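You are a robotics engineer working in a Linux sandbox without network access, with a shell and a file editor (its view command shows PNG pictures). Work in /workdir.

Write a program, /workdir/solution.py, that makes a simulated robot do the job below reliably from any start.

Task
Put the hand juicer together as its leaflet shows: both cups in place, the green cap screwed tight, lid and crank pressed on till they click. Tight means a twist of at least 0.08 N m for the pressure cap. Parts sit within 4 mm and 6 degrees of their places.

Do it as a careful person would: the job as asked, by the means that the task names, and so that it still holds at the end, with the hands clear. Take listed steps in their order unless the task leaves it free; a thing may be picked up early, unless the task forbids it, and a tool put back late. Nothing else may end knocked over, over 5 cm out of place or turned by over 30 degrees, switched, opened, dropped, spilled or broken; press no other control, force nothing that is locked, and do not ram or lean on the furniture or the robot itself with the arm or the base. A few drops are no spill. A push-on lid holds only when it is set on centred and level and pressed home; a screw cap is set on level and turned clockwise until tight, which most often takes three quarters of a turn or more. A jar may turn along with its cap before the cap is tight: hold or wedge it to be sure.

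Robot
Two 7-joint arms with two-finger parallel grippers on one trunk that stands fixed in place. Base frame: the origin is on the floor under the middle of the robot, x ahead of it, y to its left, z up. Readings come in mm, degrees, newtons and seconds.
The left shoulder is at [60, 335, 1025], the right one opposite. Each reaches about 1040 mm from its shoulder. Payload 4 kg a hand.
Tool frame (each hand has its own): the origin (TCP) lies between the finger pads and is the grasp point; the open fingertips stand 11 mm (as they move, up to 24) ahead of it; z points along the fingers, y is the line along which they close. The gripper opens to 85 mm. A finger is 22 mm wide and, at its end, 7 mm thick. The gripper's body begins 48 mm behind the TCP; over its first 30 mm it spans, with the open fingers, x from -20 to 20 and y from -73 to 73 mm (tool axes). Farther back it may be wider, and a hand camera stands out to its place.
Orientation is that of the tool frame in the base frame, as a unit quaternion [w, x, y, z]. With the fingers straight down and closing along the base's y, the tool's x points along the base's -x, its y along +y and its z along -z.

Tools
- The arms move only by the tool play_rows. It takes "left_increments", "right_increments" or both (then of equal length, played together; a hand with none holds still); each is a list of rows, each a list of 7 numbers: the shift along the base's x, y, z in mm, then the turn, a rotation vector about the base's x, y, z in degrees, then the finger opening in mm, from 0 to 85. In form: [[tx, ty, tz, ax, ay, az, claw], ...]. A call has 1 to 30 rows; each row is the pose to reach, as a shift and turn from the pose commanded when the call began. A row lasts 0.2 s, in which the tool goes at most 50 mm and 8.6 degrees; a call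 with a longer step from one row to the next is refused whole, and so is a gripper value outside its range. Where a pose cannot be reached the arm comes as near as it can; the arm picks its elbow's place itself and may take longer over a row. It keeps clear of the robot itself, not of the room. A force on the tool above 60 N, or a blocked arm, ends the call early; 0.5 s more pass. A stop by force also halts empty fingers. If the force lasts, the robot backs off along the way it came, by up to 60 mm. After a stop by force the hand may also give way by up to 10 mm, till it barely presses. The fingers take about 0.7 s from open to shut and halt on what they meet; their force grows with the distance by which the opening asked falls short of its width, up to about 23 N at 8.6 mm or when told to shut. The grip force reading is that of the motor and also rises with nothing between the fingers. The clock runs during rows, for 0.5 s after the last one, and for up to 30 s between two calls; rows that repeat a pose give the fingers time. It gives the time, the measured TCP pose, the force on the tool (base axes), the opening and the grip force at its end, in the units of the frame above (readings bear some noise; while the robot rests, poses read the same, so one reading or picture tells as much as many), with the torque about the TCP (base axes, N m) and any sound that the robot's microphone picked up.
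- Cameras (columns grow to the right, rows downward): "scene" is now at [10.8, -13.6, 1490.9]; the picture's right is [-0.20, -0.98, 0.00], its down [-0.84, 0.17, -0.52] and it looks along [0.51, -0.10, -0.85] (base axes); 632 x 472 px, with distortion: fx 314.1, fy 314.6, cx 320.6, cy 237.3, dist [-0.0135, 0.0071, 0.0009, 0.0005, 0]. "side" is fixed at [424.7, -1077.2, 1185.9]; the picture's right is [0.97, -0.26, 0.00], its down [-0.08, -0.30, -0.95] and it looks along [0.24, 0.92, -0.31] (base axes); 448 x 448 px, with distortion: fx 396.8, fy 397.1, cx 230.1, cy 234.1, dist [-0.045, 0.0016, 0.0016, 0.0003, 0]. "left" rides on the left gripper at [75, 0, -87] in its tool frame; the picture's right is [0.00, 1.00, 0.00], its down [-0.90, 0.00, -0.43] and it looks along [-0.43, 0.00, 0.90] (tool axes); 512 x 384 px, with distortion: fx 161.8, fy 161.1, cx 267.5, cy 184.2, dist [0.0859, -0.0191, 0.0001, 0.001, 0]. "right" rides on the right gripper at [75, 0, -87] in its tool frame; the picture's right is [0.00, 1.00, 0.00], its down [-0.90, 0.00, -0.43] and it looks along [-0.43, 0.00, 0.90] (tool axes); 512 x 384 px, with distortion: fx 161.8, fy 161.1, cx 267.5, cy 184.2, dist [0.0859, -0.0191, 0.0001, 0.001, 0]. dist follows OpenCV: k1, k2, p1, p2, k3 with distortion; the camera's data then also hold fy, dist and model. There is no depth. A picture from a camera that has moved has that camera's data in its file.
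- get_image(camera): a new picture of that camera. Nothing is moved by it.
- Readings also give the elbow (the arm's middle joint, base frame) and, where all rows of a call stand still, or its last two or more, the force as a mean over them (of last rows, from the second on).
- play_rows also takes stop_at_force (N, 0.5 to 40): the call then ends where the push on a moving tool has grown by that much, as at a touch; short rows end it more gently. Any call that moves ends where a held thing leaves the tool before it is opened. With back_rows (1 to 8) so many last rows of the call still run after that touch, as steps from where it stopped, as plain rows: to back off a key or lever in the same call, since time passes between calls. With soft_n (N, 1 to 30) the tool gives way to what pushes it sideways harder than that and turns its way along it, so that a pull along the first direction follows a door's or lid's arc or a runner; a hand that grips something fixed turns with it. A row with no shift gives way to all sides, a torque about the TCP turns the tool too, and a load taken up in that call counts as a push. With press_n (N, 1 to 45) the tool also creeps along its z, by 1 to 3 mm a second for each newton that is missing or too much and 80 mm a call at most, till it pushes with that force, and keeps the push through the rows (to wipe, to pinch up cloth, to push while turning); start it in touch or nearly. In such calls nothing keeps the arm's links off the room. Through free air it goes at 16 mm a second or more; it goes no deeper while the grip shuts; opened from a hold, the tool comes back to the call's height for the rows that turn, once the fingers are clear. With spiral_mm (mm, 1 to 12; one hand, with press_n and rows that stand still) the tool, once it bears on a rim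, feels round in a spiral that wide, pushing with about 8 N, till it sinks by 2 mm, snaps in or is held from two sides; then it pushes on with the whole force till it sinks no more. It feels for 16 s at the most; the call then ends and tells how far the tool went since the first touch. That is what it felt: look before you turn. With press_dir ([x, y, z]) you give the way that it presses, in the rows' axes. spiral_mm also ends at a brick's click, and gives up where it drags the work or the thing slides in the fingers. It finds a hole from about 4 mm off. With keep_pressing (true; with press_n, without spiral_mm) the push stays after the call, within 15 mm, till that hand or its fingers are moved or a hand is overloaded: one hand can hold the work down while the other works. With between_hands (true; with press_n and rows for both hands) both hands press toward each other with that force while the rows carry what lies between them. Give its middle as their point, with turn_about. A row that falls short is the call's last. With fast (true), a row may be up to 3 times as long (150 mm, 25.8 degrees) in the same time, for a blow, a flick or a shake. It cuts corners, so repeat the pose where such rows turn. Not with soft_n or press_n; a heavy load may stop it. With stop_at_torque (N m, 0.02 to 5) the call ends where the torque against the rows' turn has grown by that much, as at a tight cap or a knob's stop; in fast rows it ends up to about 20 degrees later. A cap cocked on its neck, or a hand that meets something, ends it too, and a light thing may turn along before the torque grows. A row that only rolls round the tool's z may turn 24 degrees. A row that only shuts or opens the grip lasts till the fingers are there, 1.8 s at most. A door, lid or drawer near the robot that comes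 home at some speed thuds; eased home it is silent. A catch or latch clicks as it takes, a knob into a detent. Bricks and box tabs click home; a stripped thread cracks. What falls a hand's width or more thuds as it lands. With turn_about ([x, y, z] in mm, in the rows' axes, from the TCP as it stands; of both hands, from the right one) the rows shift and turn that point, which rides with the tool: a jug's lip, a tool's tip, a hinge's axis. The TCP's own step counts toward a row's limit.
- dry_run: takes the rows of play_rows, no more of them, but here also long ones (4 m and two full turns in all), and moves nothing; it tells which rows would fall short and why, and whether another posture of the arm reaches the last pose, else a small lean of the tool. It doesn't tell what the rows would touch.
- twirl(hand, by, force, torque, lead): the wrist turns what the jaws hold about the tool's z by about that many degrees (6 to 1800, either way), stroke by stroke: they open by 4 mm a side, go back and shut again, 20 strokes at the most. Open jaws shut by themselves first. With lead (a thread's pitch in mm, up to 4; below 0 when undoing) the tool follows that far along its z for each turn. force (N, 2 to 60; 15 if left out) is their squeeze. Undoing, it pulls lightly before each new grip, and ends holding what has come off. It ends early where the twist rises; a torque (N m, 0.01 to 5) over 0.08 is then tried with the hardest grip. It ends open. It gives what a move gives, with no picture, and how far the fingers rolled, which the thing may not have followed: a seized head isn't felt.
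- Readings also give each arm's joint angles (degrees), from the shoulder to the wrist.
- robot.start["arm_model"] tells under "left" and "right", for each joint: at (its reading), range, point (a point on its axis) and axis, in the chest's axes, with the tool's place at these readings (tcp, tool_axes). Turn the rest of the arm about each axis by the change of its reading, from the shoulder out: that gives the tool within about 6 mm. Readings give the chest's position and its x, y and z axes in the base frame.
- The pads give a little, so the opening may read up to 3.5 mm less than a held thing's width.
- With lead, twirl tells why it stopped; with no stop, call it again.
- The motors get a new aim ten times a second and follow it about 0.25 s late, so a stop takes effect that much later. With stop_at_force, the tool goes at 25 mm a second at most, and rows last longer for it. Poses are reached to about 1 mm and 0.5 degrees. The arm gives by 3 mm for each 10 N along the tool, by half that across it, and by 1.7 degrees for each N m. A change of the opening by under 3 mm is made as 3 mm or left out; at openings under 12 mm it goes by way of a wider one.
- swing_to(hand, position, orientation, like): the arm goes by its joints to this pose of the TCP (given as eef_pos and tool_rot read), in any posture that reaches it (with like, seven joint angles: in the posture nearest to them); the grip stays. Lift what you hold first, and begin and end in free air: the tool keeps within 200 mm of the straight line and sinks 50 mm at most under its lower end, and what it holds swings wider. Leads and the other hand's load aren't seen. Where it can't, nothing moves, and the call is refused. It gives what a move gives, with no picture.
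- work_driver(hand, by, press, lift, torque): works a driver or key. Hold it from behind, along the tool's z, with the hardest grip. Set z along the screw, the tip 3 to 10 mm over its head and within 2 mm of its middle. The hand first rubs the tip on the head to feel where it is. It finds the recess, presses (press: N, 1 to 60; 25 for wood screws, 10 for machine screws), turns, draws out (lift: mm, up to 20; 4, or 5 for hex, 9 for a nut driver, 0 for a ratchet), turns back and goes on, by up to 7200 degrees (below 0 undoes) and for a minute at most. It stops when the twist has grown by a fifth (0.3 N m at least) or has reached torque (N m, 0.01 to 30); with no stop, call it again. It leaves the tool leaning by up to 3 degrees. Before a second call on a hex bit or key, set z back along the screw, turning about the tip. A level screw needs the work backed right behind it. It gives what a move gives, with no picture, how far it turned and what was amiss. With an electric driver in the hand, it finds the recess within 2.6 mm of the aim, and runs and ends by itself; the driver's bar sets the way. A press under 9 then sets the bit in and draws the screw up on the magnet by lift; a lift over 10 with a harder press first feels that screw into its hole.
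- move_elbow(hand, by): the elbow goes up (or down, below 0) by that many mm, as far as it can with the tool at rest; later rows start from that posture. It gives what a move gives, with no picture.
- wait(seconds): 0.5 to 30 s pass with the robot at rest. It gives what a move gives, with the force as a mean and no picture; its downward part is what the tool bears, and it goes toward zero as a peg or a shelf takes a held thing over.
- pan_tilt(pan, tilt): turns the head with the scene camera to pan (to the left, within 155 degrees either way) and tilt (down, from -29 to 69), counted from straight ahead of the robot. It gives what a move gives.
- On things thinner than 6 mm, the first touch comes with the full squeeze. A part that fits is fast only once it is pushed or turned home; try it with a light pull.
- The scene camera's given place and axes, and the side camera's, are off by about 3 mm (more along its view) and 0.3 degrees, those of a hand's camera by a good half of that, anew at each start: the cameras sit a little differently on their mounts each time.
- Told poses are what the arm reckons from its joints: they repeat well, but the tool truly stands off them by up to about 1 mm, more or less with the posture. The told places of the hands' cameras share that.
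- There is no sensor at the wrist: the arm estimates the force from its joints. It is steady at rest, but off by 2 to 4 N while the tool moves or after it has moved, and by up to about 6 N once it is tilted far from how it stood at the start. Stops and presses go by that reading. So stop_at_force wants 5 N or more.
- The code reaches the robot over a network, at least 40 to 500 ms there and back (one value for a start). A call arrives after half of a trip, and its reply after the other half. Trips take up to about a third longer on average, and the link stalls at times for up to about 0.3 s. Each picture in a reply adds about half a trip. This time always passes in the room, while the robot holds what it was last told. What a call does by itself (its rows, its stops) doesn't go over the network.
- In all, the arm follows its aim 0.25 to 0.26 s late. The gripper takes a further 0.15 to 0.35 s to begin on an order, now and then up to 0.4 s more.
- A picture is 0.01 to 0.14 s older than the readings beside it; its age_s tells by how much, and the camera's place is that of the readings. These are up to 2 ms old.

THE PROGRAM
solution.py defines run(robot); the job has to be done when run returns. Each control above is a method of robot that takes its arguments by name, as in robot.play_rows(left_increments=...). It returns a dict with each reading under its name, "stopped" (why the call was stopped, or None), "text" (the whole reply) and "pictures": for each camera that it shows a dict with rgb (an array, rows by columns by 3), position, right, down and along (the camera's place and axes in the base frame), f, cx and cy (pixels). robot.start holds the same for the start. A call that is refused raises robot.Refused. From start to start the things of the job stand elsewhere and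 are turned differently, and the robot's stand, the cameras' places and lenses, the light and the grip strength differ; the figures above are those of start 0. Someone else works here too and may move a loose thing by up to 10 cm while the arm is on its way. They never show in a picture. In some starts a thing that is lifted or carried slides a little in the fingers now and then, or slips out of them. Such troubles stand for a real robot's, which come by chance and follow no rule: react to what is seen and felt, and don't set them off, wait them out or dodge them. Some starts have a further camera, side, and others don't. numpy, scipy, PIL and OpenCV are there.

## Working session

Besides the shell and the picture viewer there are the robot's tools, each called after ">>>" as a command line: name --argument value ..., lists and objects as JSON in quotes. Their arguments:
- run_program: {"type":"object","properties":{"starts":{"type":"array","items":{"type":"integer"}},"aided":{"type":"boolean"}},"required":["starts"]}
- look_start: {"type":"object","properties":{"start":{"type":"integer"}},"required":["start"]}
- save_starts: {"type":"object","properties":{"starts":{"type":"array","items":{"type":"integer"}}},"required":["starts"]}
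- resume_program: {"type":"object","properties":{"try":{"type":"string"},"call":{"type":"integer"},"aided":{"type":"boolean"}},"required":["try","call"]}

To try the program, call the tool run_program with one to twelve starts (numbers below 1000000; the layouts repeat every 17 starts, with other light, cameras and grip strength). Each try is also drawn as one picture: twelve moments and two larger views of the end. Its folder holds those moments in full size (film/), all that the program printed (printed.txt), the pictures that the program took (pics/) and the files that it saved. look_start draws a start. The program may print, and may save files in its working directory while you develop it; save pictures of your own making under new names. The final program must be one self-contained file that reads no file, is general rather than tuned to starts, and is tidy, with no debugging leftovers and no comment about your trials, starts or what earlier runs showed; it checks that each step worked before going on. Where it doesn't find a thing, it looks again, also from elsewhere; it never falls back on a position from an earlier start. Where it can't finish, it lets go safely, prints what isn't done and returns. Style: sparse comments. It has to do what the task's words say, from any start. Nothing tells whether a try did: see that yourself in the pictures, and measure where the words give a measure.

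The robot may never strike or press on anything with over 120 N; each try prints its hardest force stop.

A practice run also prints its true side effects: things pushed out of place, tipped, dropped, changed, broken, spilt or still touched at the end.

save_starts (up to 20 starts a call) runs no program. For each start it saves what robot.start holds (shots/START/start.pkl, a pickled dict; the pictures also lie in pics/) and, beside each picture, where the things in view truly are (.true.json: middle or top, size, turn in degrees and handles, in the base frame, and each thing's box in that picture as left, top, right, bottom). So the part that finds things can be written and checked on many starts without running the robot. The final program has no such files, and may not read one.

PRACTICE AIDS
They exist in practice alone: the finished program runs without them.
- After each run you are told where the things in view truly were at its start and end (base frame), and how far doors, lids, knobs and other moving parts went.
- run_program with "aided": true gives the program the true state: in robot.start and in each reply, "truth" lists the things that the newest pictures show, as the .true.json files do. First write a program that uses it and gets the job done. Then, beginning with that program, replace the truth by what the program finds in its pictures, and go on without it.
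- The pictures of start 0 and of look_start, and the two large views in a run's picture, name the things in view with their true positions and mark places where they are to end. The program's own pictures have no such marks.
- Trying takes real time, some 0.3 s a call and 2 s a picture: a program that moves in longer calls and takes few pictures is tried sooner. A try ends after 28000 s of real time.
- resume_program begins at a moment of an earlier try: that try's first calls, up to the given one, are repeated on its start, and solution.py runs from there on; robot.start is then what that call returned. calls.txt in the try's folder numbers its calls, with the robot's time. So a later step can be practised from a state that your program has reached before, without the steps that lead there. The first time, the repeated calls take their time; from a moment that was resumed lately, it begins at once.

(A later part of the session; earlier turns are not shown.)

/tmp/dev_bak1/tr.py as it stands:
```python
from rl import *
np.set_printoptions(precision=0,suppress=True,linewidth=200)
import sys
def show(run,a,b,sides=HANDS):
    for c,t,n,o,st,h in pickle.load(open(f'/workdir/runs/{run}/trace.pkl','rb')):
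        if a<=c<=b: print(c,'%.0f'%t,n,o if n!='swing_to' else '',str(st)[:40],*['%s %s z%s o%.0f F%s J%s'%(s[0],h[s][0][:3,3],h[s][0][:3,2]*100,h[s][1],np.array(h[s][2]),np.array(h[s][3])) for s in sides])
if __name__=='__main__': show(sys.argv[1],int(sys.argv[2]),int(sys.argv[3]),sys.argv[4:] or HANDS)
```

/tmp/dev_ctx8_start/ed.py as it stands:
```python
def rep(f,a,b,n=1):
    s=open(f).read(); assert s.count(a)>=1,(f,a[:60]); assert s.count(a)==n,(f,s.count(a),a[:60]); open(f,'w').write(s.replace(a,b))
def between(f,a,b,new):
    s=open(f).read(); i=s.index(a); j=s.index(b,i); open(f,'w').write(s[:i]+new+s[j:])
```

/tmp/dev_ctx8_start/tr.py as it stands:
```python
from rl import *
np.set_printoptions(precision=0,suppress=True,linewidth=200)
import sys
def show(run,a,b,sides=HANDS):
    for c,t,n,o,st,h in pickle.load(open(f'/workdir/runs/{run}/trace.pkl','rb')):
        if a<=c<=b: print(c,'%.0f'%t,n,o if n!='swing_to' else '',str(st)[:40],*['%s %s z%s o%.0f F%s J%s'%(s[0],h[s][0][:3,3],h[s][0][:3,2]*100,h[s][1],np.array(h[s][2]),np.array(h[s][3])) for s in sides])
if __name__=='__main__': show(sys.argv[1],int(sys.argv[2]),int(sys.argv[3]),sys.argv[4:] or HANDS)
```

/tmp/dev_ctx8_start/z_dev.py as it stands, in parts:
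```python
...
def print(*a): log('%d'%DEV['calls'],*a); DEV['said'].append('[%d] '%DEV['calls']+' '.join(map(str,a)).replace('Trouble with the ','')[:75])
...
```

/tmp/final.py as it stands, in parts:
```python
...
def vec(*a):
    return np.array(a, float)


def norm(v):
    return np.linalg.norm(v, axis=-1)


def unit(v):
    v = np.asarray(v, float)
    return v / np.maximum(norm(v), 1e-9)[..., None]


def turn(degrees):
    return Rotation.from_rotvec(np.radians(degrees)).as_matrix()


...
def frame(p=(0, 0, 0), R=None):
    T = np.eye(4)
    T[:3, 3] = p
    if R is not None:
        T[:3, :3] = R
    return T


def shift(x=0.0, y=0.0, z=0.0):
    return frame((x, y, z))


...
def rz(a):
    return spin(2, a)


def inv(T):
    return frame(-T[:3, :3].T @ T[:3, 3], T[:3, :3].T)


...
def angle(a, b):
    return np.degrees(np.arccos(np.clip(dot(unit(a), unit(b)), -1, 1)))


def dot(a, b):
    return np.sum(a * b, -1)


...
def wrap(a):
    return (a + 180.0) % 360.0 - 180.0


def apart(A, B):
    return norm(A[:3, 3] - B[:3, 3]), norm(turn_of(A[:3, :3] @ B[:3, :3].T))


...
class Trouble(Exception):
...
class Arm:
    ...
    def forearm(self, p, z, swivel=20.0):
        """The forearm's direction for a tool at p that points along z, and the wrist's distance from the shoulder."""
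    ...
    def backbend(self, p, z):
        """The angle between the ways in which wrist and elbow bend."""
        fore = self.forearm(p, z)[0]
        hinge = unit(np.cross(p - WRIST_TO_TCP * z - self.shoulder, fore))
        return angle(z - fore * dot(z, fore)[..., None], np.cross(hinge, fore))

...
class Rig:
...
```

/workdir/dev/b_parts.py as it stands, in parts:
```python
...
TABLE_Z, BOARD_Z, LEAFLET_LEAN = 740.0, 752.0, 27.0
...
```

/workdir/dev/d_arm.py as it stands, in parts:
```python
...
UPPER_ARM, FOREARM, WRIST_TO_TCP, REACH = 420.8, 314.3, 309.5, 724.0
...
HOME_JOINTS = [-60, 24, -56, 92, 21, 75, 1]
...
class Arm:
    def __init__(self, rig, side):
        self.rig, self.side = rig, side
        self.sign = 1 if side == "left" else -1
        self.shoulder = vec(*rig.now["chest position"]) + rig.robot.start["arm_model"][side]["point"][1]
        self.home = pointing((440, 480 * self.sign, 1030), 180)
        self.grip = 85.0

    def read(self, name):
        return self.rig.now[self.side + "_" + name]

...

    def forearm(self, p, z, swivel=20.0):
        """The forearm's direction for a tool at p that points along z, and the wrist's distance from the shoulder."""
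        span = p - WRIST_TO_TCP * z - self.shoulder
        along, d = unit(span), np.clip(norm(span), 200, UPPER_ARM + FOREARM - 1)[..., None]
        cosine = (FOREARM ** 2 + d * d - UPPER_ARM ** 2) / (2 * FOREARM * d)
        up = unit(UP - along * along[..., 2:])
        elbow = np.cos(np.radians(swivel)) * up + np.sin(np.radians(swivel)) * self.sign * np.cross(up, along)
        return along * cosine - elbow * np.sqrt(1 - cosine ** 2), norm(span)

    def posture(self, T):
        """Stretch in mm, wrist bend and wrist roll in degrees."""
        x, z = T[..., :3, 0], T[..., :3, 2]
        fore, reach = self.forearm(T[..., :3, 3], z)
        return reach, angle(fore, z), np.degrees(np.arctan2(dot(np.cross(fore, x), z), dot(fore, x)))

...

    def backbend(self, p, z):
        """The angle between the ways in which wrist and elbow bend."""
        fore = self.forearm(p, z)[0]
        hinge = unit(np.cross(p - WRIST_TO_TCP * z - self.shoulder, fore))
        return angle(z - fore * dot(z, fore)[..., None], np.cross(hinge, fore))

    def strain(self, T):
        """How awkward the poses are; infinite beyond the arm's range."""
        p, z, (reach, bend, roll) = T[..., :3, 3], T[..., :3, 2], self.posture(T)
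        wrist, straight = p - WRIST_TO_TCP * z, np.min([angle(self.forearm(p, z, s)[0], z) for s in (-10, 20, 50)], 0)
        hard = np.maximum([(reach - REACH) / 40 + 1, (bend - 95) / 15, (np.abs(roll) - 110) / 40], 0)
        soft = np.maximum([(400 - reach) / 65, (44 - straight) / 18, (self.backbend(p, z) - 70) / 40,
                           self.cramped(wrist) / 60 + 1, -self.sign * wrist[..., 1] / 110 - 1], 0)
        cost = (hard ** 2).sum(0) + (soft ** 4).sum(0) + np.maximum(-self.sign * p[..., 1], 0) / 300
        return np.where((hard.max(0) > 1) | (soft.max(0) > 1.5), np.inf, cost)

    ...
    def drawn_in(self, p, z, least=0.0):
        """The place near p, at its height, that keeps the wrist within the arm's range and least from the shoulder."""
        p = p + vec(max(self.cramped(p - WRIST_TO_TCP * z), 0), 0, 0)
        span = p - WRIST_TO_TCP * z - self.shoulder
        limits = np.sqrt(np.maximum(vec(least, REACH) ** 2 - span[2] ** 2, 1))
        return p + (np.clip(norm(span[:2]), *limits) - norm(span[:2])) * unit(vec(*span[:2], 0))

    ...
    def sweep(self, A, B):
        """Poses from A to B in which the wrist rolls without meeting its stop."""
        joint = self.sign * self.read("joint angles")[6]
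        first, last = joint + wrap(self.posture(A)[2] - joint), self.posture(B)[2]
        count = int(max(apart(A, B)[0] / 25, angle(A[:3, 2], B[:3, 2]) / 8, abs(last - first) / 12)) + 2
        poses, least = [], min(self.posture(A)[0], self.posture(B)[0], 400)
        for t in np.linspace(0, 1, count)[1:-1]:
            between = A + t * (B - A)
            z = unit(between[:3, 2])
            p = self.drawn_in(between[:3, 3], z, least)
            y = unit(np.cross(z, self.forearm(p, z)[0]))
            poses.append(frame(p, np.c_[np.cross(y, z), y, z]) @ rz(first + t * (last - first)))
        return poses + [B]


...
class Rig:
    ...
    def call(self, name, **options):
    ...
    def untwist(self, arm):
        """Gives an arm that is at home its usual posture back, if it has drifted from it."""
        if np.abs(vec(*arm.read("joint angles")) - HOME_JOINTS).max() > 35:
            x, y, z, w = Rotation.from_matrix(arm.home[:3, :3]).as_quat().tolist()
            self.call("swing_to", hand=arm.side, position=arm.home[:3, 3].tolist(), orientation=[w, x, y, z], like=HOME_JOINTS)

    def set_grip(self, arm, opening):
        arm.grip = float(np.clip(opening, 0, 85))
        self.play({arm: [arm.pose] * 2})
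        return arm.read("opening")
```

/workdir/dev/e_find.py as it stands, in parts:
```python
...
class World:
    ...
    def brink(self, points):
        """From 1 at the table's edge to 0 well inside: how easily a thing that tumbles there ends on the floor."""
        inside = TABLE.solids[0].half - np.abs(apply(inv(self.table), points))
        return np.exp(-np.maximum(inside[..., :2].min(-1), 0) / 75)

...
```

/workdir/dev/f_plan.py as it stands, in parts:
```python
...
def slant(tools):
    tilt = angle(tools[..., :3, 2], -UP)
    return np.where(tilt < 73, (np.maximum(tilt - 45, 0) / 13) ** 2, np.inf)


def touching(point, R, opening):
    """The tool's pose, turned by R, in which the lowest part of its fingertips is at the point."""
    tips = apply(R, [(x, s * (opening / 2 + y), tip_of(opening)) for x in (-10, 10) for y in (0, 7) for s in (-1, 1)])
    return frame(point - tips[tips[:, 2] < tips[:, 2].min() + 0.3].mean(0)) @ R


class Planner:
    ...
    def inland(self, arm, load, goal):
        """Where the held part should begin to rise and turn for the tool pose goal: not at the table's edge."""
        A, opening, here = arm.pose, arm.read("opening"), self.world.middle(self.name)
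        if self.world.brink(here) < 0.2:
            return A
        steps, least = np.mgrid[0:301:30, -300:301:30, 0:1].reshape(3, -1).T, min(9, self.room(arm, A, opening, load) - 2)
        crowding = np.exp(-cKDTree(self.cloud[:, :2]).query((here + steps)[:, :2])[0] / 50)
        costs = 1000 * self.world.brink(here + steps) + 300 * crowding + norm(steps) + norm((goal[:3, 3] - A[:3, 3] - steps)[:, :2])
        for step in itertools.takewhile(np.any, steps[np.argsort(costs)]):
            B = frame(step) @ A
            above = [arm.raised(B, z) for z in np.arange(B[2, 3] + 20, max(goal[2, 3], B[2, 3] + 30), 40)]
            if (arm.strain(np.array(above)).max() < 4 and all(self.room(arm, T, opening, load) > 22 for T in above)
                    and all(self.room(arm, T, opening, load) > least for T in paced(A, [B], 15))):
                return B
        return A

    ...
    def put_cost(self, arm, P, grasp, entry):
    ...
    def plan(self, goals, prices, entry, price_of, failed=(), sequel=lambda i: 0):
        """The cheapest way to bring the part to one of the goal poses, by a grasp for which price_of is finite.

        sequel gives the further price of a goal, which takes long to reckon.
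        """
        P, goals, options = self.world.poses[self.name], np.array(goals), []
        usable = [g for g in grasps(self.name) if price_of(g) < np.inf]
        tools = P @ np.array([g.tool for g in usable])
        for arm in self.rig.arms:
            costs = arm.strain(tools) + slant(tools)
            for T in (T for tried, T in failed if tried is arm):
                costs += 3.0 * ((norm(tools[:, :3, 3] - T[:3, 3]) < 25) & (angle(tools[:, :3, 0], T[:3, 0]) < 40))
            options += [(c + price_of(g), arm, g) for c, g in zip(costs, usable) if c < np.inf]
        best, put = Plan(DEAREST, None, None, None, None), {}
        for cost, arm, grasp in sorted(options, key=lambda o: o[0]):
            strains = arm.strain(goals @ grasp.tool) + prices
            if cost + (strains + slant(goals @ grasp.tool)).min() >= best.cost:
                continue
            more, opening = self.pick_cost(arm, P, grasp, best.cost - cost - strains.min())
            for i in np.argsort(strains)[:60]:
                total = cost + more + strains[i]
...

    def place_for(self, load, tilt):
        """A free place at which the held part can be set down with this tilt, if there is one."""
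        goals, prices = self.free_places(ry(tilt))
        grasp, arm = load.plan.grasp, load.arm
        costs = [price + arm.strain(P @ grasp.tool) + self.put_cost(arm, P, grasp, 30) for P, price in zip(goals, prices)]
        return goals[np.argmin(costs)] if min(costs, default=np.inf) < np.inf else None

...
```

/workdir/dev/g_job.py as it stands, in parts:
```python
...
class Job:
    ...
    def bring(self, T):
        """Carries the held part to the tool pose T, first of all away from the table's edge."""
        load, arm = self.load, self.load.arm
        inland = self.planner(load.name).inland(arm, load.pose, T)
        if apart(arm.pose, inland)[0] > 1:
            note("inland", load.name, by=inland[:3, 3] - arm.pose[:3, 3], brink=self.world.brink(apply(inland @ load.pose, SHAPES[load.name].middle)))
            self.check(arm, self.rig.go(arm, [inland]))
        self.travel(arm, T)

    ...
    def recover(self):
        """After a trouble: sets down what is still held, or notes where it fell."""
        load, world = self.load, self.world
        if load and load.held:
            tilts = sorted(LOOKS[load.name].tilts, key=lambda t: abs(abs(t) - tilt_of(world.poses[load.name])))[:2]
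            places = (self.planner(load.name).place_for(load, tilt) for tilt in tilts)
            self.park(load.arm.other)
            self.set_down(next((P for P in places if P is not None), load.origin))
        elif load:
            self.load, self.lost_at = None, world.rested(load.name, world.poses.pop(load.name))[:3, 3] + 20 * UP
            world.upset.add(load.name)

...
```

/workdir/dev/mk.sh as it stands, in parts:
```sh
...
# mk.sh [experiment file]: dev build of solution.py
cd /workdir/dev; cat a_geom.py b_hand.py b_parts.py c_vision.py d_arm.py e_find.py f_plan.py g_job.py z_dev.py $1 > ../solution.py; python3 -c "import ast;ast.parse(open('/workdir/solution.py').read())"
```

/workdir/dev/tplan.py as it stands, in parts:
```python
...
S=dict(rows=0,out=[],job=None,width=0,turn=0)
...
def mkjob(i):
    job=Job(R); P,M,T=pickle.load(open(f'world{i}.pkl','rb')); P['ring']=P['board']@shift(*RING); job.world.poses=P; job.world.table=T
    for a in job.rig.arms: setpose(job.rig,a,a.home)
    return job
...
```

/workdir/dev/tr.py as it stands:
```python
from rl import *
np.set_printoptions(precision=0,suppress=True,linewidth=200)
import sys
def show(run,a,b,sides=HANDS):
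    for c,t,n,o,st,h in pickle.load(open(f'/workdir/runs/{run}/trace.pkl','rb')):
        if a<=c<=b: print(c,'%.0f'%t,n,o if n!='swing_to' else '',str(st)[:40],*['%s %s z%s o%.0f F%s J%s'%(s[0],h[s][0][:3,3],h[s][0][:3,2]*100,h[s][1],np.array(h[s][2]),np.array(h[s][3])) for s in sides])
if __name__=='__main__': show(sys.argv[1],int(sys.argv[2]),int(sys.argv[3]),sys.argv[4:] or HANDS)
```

```bash
cd /workdir; awk '/plan crank/{f=1} f' runs/041_start199/notes.txt | head -40 | cut -c1-300; cd dev; python3 tr.py 041_start199 478 512 right
```

```text
487 822s plan crank: arm=right kind=[1 62 0] cost=8.01 final=False opening=44.50 goal=[792.3 -294.0 752.0] err[-0.1 -0.6 -0.4] tilt 105:103
491 838s pregrasp crank: score=0.21 err[-0.1 -0.6 -0.4] tilt 105:103
491 838s pregrasp again crank: score=0.29 by=0.92 err[-0.1 -0.6 -0.4] tilt 105:103
494 846s gripped crank: width=22.00 expected=22.50 err[-0.1 0.6 0.5] tilt 105:103
496 848s in hand crank: support=[0.62 156.8] moved=[-0.80 -0.64 0.65 -0.62 0.81 -1.1] err[0.0 -0.0 0.4] tilt 105:103
496 848s inland crank: by=[180.0 -150.0 0.00] brink=0.05 err[0.4 -0.5 0.3] tilt 104:103
   [499] right hand out of reach, approached as far as the arm can: row 23 (row 23: joint 5, 7 at its end (1 is at the shoulder); short by 1.0 mm and 8.0 degrees)
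   [500] right hand out of reach, approached as far as the arm can: row 1 (row 1: joint 5, 7 at its end (1 is at the shoulder); short by 7.0 mm and 8.0 degrees)
   [501] right hand out of reach, approached as far as the arm can: row 1 (row 1: joint 5, 7 at its end (1 is at the shoulder); short by 5.0 mm and 8.0 degrees)
501 Trouble with the crank: the right arm did not get there.
   [502] of 18: right hand would fall short: row 3, 4, 5, 6, 7, 8, 9 (row 3: joint 5, 7 at its end (1 is at the shoulder); short by 6.0 mm and 17.0 degrees; another posture of the arm reaches the last pose)
502 858s out of reach right: joints=[-30.9 48.9 -38.7 105.7 176.5 1.0 174.2] to=[732.4 -316.7 811.4] z=[0.24 0.42 -0.88] 
   [503] right hand out of reach, approached as far as the arm can: row 1 (row 1: joint 5, 7 at its end (1 is at the shoulder); short by 5.0 mm and 7.0 degrees)
   [504] right hand out of reach, approached as far as the arm can: row 3 (row 3: joint 5, 7 at its end (1 is at the shoulder); short by 19.0 mm and 2.0 degrees)
   [506] right hand out of reach, approached as far as the arm can: row 1 (row 1: joint 5, 7 at its end (1 is at the shoulder); short by 20.0 mm and 7.0 degrees)
   [507] right hand out of reach, approached as far as the arm can: row 2 (row 2: joint 5, 7 at its end (1 is at the shoulder); short by 29.0 mm and 4.0 degrees)
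507 Trouble with the crank: the right arm did not get there.
   [508] of 20: right hand would fall short: row 9, 10, 11, 12, 13, 14, 15, 16 (row 9: joint 5, 7 at its end (1 is at the shoulder); short by 4.0 mm and 165.0 degrees; another posture of the arm reaches the last pose)
508 864s out of reach right: joints=[-31.2 35.0 -32.7 105.1 176.5 -19.7 174.2] to=[732.4 -316.7 811.4] z=[0.24 0.42 -0.88] 
510 Trouble with the crank: the robot refused a move: it found no way there; nothing moved.
510 875s inland crank: by=[270.0 150.0 0.00] brink=0.05 err[-0.1 0.7 -0.1] tilt 61:60
   [512] move_elbow right
   [513] of 13: right hand would fall short: row 6, 7, 8, 9, 10, 11, 12, 13 (row 6: joint 7 at its end (1 is at the shoulder); short by 12.0 mm and 5.0 degrees; another posture of the arm reaches the last pose)
513 880s out of reach right: joints=[5.6 55.7 32.9 21.8 152.0 -105.5 -173.4] to=[732.4 -316.7 811.4] z=[0.24 0.42 -0.88] 
   [514] move_elbow right
515 Trouble with the crank: the robot refused a move: it found no way there; nothing moved.
515 884s inland crank: by=[270.0 150.0 0.00] brink=0.05 err[-0.1 0.9 0.2] tilt 61:60
   [517] move_elbow right
   [518] of 13: right hand would fall short: row 6, 7, 8, 9, 10, 11, 12, 13 (row 6: joint 7 at its end (1 is at the shoulder); short by 12.0 mm and 5.0 degrees; another posture of the arm reaches the last pose)
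518 889s out of reach right: joints=[6.9 55.8 38.3 22.5 148.1 -105.7 -172.8] to=[732.4 -316.7 811.4] z=[0.24 0.42 -0.88] 
   [519] move_elbow right
520 Trouble with the crank: the robot refused a move: it found no way there; nothing moved.
520 893s inland crank: by=[270.0 150.0 0.00] brink=0.05 err[-0.1 0.6 0.3] tilt 61:60
   [522] move_elbow right
   [523] of 13: right hand would fall short: row 6, 7, 8, 9, 10, 11, 12, 13 (row 6: joint 7 at its end (1 is at the shoulder); short by 12.0 mm and 5.0 degrees; another posture of the arm reaches the last pose)
523 897s out of reach right: joints=[6.7 55.7 38.4 22.9 147.6 -105.6 -172.2] to=[732.4 -316.7 811.4] z=[0.24 0.42 -0.88] 
   [524] move_elbow right
525 Trouble with the crank: the robot refused a move: it found no way there; nothing moved.
525 902s inland crank: by=[270.0 150.0 0.00] brink=0.05 err[0.0 1.3 0.7] tilt 62:60
   [527] move_elbow right
478 806 play_rows {} None r [ 440. -480. 1030.] z[   0.    1. -100.] o85 F[-1. -1.  2.] J[-59.  22. -53.  91.  18.  76.   4.]
479 809 play_rows {} None r [ 440. -480. 1030.] z[   0.    1. -100.] o85 F[ 0. -1.  0.] J[-59.  22. -53.  91.  18.  76.   4.]
480 811 play_rows {} None r [ 440. -480. 1030.] z[   0.    1. -100.] o85 F[ 0. -1.  0.] J[-59.  22. -53.  91.  18.  76.   4.]
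481 815 swing_to  None r [ 440. -480. 1030.] z[   0.    1. -100.] o85 F[-1. -1.  0.] J[-59.  22. -53.  91.  18.  76.   4.]
483 818 play_rows {} None r [471. -88. 868.] z[ -5.  -9. -99.] o85 F[-1. -2.  0.] J[  3.  48. -53.  88.  41.  71.  -5.]
486 822 play_rows {} None r [ 412. -156.  835.] z[  0.  20. -98.] o85 F[-1. -0.  0.] J[-11.  34. -40. 118.  20.  32. -66.]
489 832 play_rows {} None r [ 412. -156.  835.] z[  0.  20. -98.] o85 F[-1. -0.  0.] J[-11.  34. -40. 118.  20.  32. -66.]
490 838 play_rows {} None r [421. -94. 802.] z[ 65. -22. -72.] o45 F[ 0. -3.  3.] J[ 41.  48. -30. 126.  92.  64.  28.]
492 841 play_rows {} None r [426. -96. 798.] z[ 65. -23. -72.] o45 F[-1. -3.  2.] J[ 40.  48. -30. 125.  92.  64.  28.]
493 844 play_rows {'stop_at_force': 7} None r [ 450. -105.  770.] z[ 65. -22. -72.] o45 F[-1. -4.  4.] J[ 38.  52. -27. 124.  99.  63.  25.]
494 846 play_rows {} None r [ 450. -105.  770.] z[ 65. -22. -72.] o22 F[-1. -4.  4.] J[ 38.  52. -27. 125.  99.  63.  25.]
495 848 play_rows {} None r [ 452. -104.  794.] z[ 65. -22. -72.] o22 F[ 0. -4. -0.] J[ 37.  48. -28. 124.  96.  62.  30.]
497 850 play_rows {} None r [ 631. -255.  794.] z[ 65. -23. -72.] o22 F[ 0. -3.  2.] J[ 10.  48. -17. 116. 118.  42.  44.]
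499 856 play_rows {} None r [ 678. -265.  845.] z[ 58.  36. -73.] o22 F[-1. -1.  1.] J[-31.  49. -39. 106. 176.   2. 174.]
500 857 play_rows {} None r [ 679. -265.  846.] z[ 58.  36. -73.] o22 F[-1. -2.  1.] J[-31.  49. -39. 106. 176.   1. 174.]
501 858 play_rows {} None r [ 679. -264.  846.] z[ 57.  36. -74.] o22 F[-2. -3.  1.] J[-31.  49. -39. 106. 176.   1. 174.]
503 859 play_rows {} None r [ 679. -263.  847.] z[ 57.  36. -74.] o22 F[-1. -3.  1.] J[-30.  48. -38. 106. 176.   1. 174.]
504 861 play_rows {} None r [ 639. -297.  878.] z[ 48.  31. -82.] o22 F[ 0. -2. -0.] J[-32.  40. -35. 106. 176. -13. 174.]
505 862 play_rows {} None r [ 639. -297.  878.] z[ 48.  31. -82.] o22 F[ 0. -2. -0.] J[-32.  40. -36. 106. 176. -13. 174.]
506 863 play_rows {} None r [ 638. -298.  880.] z[ 48.  31. -82.] o22 F[ 0. -1.  1.] J[-31.  39. -35. 106. 176. -14. 174.]
507 864 play_rows {} None r [ 619. -312.  894.] z[ 43.  27. -86.] o22 F[ 0. -1.  1.] J[-31.  35. -33. 105. 176. -20. 174.]
509 872 play_rows {} None r [ 496. -428.  989.] z[ 13.   9. -99.] o22 F[-1. -1. -1.] J[ 14.  20.  42.  98. 156. -64. -34.]
510 875 play_rows {} None r [ 441. -480. 1031.] z[  -0.    1. -100.] o22 F[ 0. -1. -0.] J[  27.   26.   74.   93.  154.  -80. -130.]
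511 878 play_rows {} None r [ 710. -330. 1030.] z[  -0.    1. -100.] o22 F[-2. -1.  1.] J[   9.   58.   59.   22.  129. -109. -169.]
512 880 move_elbow {'hand': 'right', 'by': 200} None r [ 710. -330. 1030.] z[  -0.    1. -100.] o22 F[-1. -1.  1.] J[   6.   56.   33.   22.  152. -106. -173.]
```

```bash
cd /workdir/dev; cat tplan.py; python3 - <<'EOF'
import pickle
m=pickle.load(open('/workdir/shots/0/start.pkl','rb'))['arm_model']
print(m.keys()); 
for k,v in m['right'].items(): print(k,v)
EOF
```

```text
from rl import *
import types
class R:
    start=pickle.load(open('/workdir/shots/0/start.pkl','rb'))
def setpose(rig,arm,T):
    q=Rotation.from_matrix(T[:3,:3]).as_quat(); n=rig.now=dict(rig.now)
    n[arm.side+'_eef_pos']=T[:3,3]; n[arm.side+'_tool_rot']=[q[3],*q[:3]]; J=list(n[arm.side+'_joint angles']); J[6]=arm.sign*arm.posture(T)[2]; n[arm.side+'_joint angles']=J
S=dict(rows=0,out=[],job=None,width=0,turn=0)
def play(self,paths,**o):
    self.now=dict(self.now,stopped=None)
    for arm,path in paths.items():
        S['rows']+=len(path)+3
        for A,B in zip([arm.pose]+path,path):
            d,a=apart(A,B)
            if d>50 or a>8.6 and d>.01: S['out'].append('LONGROW %.0f %.1f'%(d,a))
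        m=min(arm.distance(T) for T in path)
        if m<165: S['out'].append('near%.0f %s %s'%(m,arm.side,[f.name for f in __import__('traceback').extract_stack()[-5:-1]]))
        setpose(self,arm,path[-1]); self.now[arm.side+'_opening']=arm.grip or S['width']
        self.now[arm.side+'_moment']=[0,0,.5*(arm.grip==0)]
    if 'press_n' in o: self.clicks+=1
Rig.play=play; Rig.reaches=lambda *a:True; Rig.untwist=lambda *a:None; Arm.swivel=20
Job.picture=lambda self,arm=None: types.SimpleNamespace(eye=apply(arm.pose,LENS))
World.find_again=lambda self,n,v:(.6,self.poses[n]); World.follow=lambda *a:None; World.anchored=lambda s,n,p,v:v; World.score=lambda *a:.6
G['fit']=lambda shape,T,*a,**k:T; G['support']=lambda *a,**k:(.6,200)
World.orient_cap=lambda s,v:True; Job.in_hand=lambda self,v:None
def note(what,name,**k):
    if what=='plan':
        S['out'].append('%s:%s%s%s %.1f'%(name[:3],k['arm'][0],k['kind'][:2],'' if k['final'] else '>%s'%np.round(k['goal'][:2]),k['cost'])); S['width']=HOLDS[name][k['kind'][0]].width
    elif what=='inland': S['out'].append('in%s %.2f'%(k['by'][:2].round().astype(int),k['brink']))
    elif what=='pressed': S['out'].append('press%.0f'%k['lean'])
    elif what in('no view','NOT SEATED'): S['out'].append(what+k.get('why','')[8:20])
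    elif what=='base' and k['eyes']<2: S['out'].append('NOWATCH')
G['note']=note; G['peek']=G['checkpoint']=lambda *a,**k:None; G['print']=lambda s:S['out'].append(s)
def mkjob(i):
    job=Job(R); P,M,T=pickle.load(open(f'world{i}.pkl','rb')); P['ring']=P['board']@shift(*RING); job.world.poses=P; job.world.table=T
    for a in job.rig.arms: setpose(job.rig,a,a.home)
    return job
def one(i):
    S.update(rows=0,out=[]); job=mkjob(i); t=time.time()
    try: job.assemble()
    except Trouble as e: S['out'].append('STOP %s'%e)
    job.finish()
    return '%d: %s | %.0fs sim, %.0fs cpu'%(i,', '.join(S['out']),S['rows']*.2,time.time()-t)
if __name__=='__main__':
    from multiprocessing import Pool
    for r in Pool(2).imap(one,[int(a) for a in sys.argv[1:]] or range(17)): print(r[:900],flush=True)
dict_keys(['left', 'right'])
at [-43.2, 17.3, -77.76, 88.59, 16.95, 87.63, 145.39]
range [[-175.0, 175.0], [-126.0, 126.0], [-175.0, 175.0], [2.0, 145.0], [-175.0, 175.0], [-117.0, 117.0], [-175.0, 175.0]]
point [[60.0, -330.0, -128.4], [56.3, -333.9, 0.0], [97.6, -381.4, 200.9], [139.8, -419.2, 403.6], [307.6, -295.6, 397.2], [394.5, -235.2, 393.0], [394.8, -235.0, 225.6]]
axis [[0.0, 0.0, 1.0], [0.6845, 0.729, 0.0], [-0.2168, 0.2036, -0.9548], [-0.5351, 0.7932, 0.2906], [-0.8216, -0.5687, 0.0395], [-0.5692, 0.8222, -0.0008], [-0.0019, -0.0004, 1.0]]
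slides [False, False, False, False, False, False, False]
tcp [395.0, -234.9, 83.5]
tool_axes [[-1.0, -0.0014, -0.0019], [-0.0014, 1.0, 0.0004], [0.0019, 0.0004, -1.0]]
```

```bash
cd /workdir/dev; cat > tsing.py <<'EOF'
from tplan import *
import tplan
_p=Rig.play
def play2(self,paths,**o):
    for arm,path in paths.items():
        P=np.array([arm.pose]+path); b=np.min([angle(arm.forearm(P[:,:3,3],P[:,:3,2],s)[0],P[:,:3,2]) for s in (0,20,40)],0)
        bb=arm.backbend(P[:,:3,3],P[:,:3,2])
        if b.min()<22 and b.min()<min(b[0],b[-1])-4 or bb.max()>135:
            S['out'].append('@%s%s b%.0f(%.0f,%.0f) bb%.0f(%.0f,%.0f)'%(arm.side[0],'L' if arm.grip==0 else '',b.min(),b[0],b[-1],bb.max(),bb[0],bb[-1]))
    return _p(self,paths,**o)
Rig.play=play2
if __name__=='__main__':
    from multiprocessing import Pool
    for r in Pool(2).imap(one,[int(a) for a in sys.argv[1:]] or range(17)):
        w=r.split(', ')
        import re
        print(r.split(':')[0],re.findall(r'@[^@]*?bb\d+\(\d+,\d+\)|STOP.*|no view.{12}|NOWATCH|Trouble[^,]*|near\d+|LONGROW',r),r.split('|')[-1],flush=True)
EOF
time python3 tsing.py
```

```text
0 []  526s sim, 28s cpu
1 []  537s sim, 37s cpu
2 []  528s sim, 28s cpu
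3 []  575s sim, 43s cpu
4 ['@r b2(73,22) bb121(16,121)', '@r b2(26,73) bb127(127,16)']  555s sim, 29s cpu
5 ['@r b10(73,48) bb119(16,119)', '@r b8(46,73) bb125(125,16)']  526s sim, 26s cpu
6 ['@r b2(73,22) bb121(16,121)', '@r b2(26,73) bb127(127,16)']  496s sim, 24s cpu
7 ['@r b15(73,37) bb107(16,107)', '@r b15(37,73) bb107(107,16)']  533s sim, 26s cpu
8 []  544s sim, 32s cpu
9 []  478s sim, 13s cpu
10 ['@l b13(73,23) bb104(16,104)', '@l b11(26,73) bb114(114,16)']  566s sim, 26s cpu
11 []  540s sim, 26s cpu
12 ['@r b20(73,32) bb94(16,94)', '@r b20(32,73) bb94(94,16)', '@r b15(31,42) bb91(17,91)', '@rL b4(32,60) bb177(117,46)']  545s sim, 34s cpu
13 []  519s sim, 19s cpu
14 []  607s sim, 38s cpu
15 ['@lL b21(52,51) bb77(23,77)']  538s sim, 28s cpu
16 ['@r b20(73,25) bb81(16,81)', '@r b20(25,73) bb81(81,16)']  525s sim, 19s cpu
real	4m6.776s
user	7m50.572s
sys	0m0.675s
```

```bash
cd /workdir/dev; cat > t.py <<'EOF'
from ed import *
f='d_arm.py'
between(f,'''    def backbend(self''','''    def strain(self''','''    def forearm_axes(self, p, z):
        """The way in which the elbow bends the forearm, its hinge, and the forearm's direction."""
        fore = self.forearm(p, z)[0]
        hinge = unit(np.cross(p - WRIST_TO_TCP * z - self.shoulder, fore))
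        return np.cross(hinge, fore), hinge, fore

    def flexion(self, p, z):
        """How far the wrist bends, and to which side, counted from the way in which the elbow bends."""
        inward, hinge, fore = self.forearm_axes(p, z)
        return angle(z, fore), np.degrees(np.arctan2(dot(z, hinge), dot(z, inward)))

    def flexed(self, p, z):
        """For a way through the places p, directions from the first of z to the last in which the wrist bends evenly."""
        bend, side = (np.radians(np.linspace(a[0], a[-1], len(p)))[:, None] for a in self.flexion(p, z))
        for _ in range(10):
            inward, hinge, fore = self.forearm_axes(p, z)
            z = unit(z + np.cos(bend) * fore + np.sin(bend) * (np.cos(side) * inward + np.sin(side) * hinge))
        return z

''')
rep(f,'(self.backbend(p, z) - 70) / 40','(np.abs(self.flexion(p, z)[1]) - 70) / 40')
between(f,'''        """Poses from A to B in which the wrist rolls''','''        return poses + [B]''','''        """Poses from A to B in which the wrist neither straightens nor meets a stop."""
        joint = self.sign * self.read("joint angles")[6]
        first, last = joint + wrap(self.posture(A)[2] - joint), self.posture(B)[2]
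        count = int(max(apart(A, B)[0] / 25, angle(A[:3, 2], B[:3, 2]) / 8, abs(last - first) / 12)) + 2
        straight, poses, least = np.linspace(A, B, count), [], min(self.posture(A)[0], self.posture(B)[0], 400)
        places, ways = straight[:, :3, 3], unit(straight[:, :3, 2])
        bend, side = self.flexion(places, ways)
        if bend.min() < min(bend[0], bend[-1], 38) - 5 or np.abs(np.diff(side)).max() > 180:
            ways = self.flexed(places, ways)
        for p, z, roll in list(zip(places, ways, np.linspace(first, last, count)))[1:-1]:
            p = self.drawn_in(p, z, least)
            y = unit(np.cross(z, self.forearm(p, z)[0]))
            poses.append(frame(p, np.c_[np.cross(y, z), y, z]) @ rz(roll))
''')
rep(f,'''        self.shoulder = vec(*rig.now["chest position"]) + rig.robot.start["arm_model"][side]["point"][1]
''','''        self.model, self.chest = rig.robot.start["arm_model"][side], vec(*rig.now["chest position"])
        self.shoulder = self.chest + self.model["point"][1]
''')
rep(f,'''    def forearm(self, p, z, swivel''','''    def tool_at(self, joints):
        """The tool's pose at these joint angles."""
        T = frame(self.chest)
        for point, axis, change in zip(self.model["point"], self.model["axis"], joints - vec(*self.model["at"])):
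            T = T @ frame(point, turn(unit(axis) * change)) @ frame(-vec(*point))
        return T @ frame(self.model["tcp"], np.transpose(self.model["tool_axes"]))

    def forearm(self, p, z, swivel''')
between(f,'''        if np.abs(vec(*arm.read("joint angles")) - HOME_JOINTS)''','''    def set_grip''','''        joints = vec(*arm.read("joint angles"))
        drift = np.abs(joints - HOME_JOINTS)
        if drift.max() > 35:
            stages = np.linspace(joints, HOME_JOINTS, int(drift[:6].max() / 70) + 2)[1:]
            for like, T in zip(stages, [arm.tool_at(stage) for stage in stages[:-1]] + [arm.home]):
                x, y, z, w = Rotation.from_matrix(T[:3, :3]).as_quat().tolist()
                self.call("swing_to", hand=arm.side, position=T[:3, 3].tolist(), orientation=[w, x, y, z], like=like.tolist())

''')
f='f_plan.py'
rep(f,'''        if self.world.brink(here) < 0.2:
''','''        if self.world.brink(here) < 0.2 or here[2] > BOARD_Z + 150:
''')
rep(f,'arm.strain(np.array(above)).max() < 4','arm.strain(np.array(above + [B])).max() < 4')
rep(f,'''            costs = arm.strain(tools) + slant(tools)
            for T in (T for tried, T in failed if tried is arm):
                costs += 3.0 * ((norm(tools[:, :3, 3] - T[:3, 3]) < 25) & (angle(tools[:, :3, 0], T[:3, 0]) < 40))
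''','''            costs = arm.strain(tools) + slant(tools) + distrust(arm, tools, failed)
''')
rep(f,'''def touching(point''','''def distrust(arm, tools, failed):
    """The price of tool poses for being like those at which this arm has failed."""
    return sum(3.0 * ((norm(tools[..., :3, 3] - T[:3, 3]) < 25) & (angle(tools[..., :3, 0], T[:3, 0]) < 40))
               for tried, T in failed if tried is arm)


def touching(point''')
rep(f,'def place_for(self, load, tilt):','def place_for(self, load, tilt, failed):')
rep(f,'''        costs = [price + arm.strain(P @ grasp.tool) + self.put_cost(arm, P, grasp, 30) for P, price in zip(goals, prices)]
''','''        costs = [price + arm.strain(P @ grasp.tool) + distrust(arm, P @ grasp.tool, failed) + self.put_cost(arm, P, grasp, 30)
                 for P, price in zip(goals, prices)]
''')
f='g_job.py'
rep(f,'place_for(load, tilt) for','place_for(load, tilt, self.failed) for')
rep(f,'''        load, arm = self.load, self.load.arm
        self.bring(shift(z=25) @ goal @ inv(load.pose))
''','''        load, arm = self.load, self.load.arm
        self.failed.append((arm, goal @ load.plan.grasp.tool))
        self.bring(shift(z=25) @ goal @ inv(load.pose))
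        self.failed.pop()
''')
EOF
python3 t.py; sed -i 's/bb=arm.backbend(P\[:,:3,3\],P\[:,:3,2\])/bb=abs(arm.flexion(P[:,:3,3],P[:,:3,2])[1])/' tsing.py; grep -n "backbend" *.py; ./mk.sh; cat > t.py <<'EOF'
from tplan import *
import glob
job=mkjob(0)
# FK check against logged joints
for run in ('041_start199','041_start200'):
    tr=pickle.load(open(f'../runs/{run}/trace.pkl','rb'))
    for arm in job.rig.arms:
        e=np.array([apart(arm.tool_at(np.array(t[5][arm.side][3])),t[5][arm.side][0]) for t in tr[::5]]); print(run,arm.side,e.mean(0).round(1),e.max(0).round(1))
arm=job.rig.arms[1]; print(apart(arm.tool_at(np.array(HOME_JOINTS)),arm.home))
J=np.array([27,26,74,93,154,-80,-130.])
for j in np.linspace(J,HOME_JOINTS,13): T=arm.tool_at(j); print(j.round(),T[:3,3].round(),T[:3,2].round(2))
EOF
python3 t.py
```

```text
t.py:3:between(f,'''    def backbend(self''','''    def strain(self''','''    def forearm_axes(self, p, z):
t.py:23:rep(f,'(self.backbend(p, z) - 70) / 40','(np.abs(self.flexion(p, z)[1]) - 70) / 40')
041_start199 left [0.6 0.1] [1.3 0.2]
041_start199 right [0.5 0.1] [1.1 0.2]
041_start200 left [0.5 0.1] [0.9 0.2]
041_start200 right [0.5 0.1] [1.  0.2]
(np.float64(7.500217989012867), np.float64(0.5921252321116334))
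[  27.   26.   74.   93.  154.  -80. -130.] [ 442. -485. 1035.] [ 0.01  0.   -1.  ]
[  20.   26.   63.   93.  143.  -67. -119.] [ 535. -484. 1024.] [ 0.27  0.03 -0.96]
[  12.   26.   52.   93.  132.  -54. -108.] [ 617. -488. 1034.] [ 0.5   0.04 -0.87]
[  5.  26.  42.  93. 121. -41. -97.] [ 682. -503. 1058.] [ 0.68 -0.   -0.74]
[ -2.  25.  31.  93. 110. -28. -86.] [ 724. -533. 1088.] [ 0.8  -0.09 -0.6 ]
[ -9.  25.  20.  93.  99. -15. -75.] [ 741. -573. 1111.] [ 0.84 -0.22 -0.5 ]
[-16.  25.   9.  92.  88.  -2. -64.] [ 734. -616. 1120.] [ 0.81 -0.36 -0.46]
[-24.  25.  -2.  92.  76.  10. -54.] [ 707. -651. 1111.] [ 0.73 -0.48 -0.49]
[-31.  25. -13.  92.  65.  23. -43.] [ 665. -667. 1087.] [ 0.6  -0.54 -0.59]
[-38.  24. -24.  92.  54.  36. -32.] [ 614. -656. 1055.] [ 0.46 -0.52 -0.72]
[-46.  24. -34.  92.  43.  49. -21.] [ 559. -617. 1027.] [ 0.3  -0.41 -0.86]
[-53.  24. -45.  92.  32.  62. -10.] [ 501. -555. 1014.] [ 0.15 -0.23 -0.96]
[-60.  24. -56.  92.  21.  75.   1.] [ 440. -480. 1023.] [-0.   -0.01 -1.  ]
```

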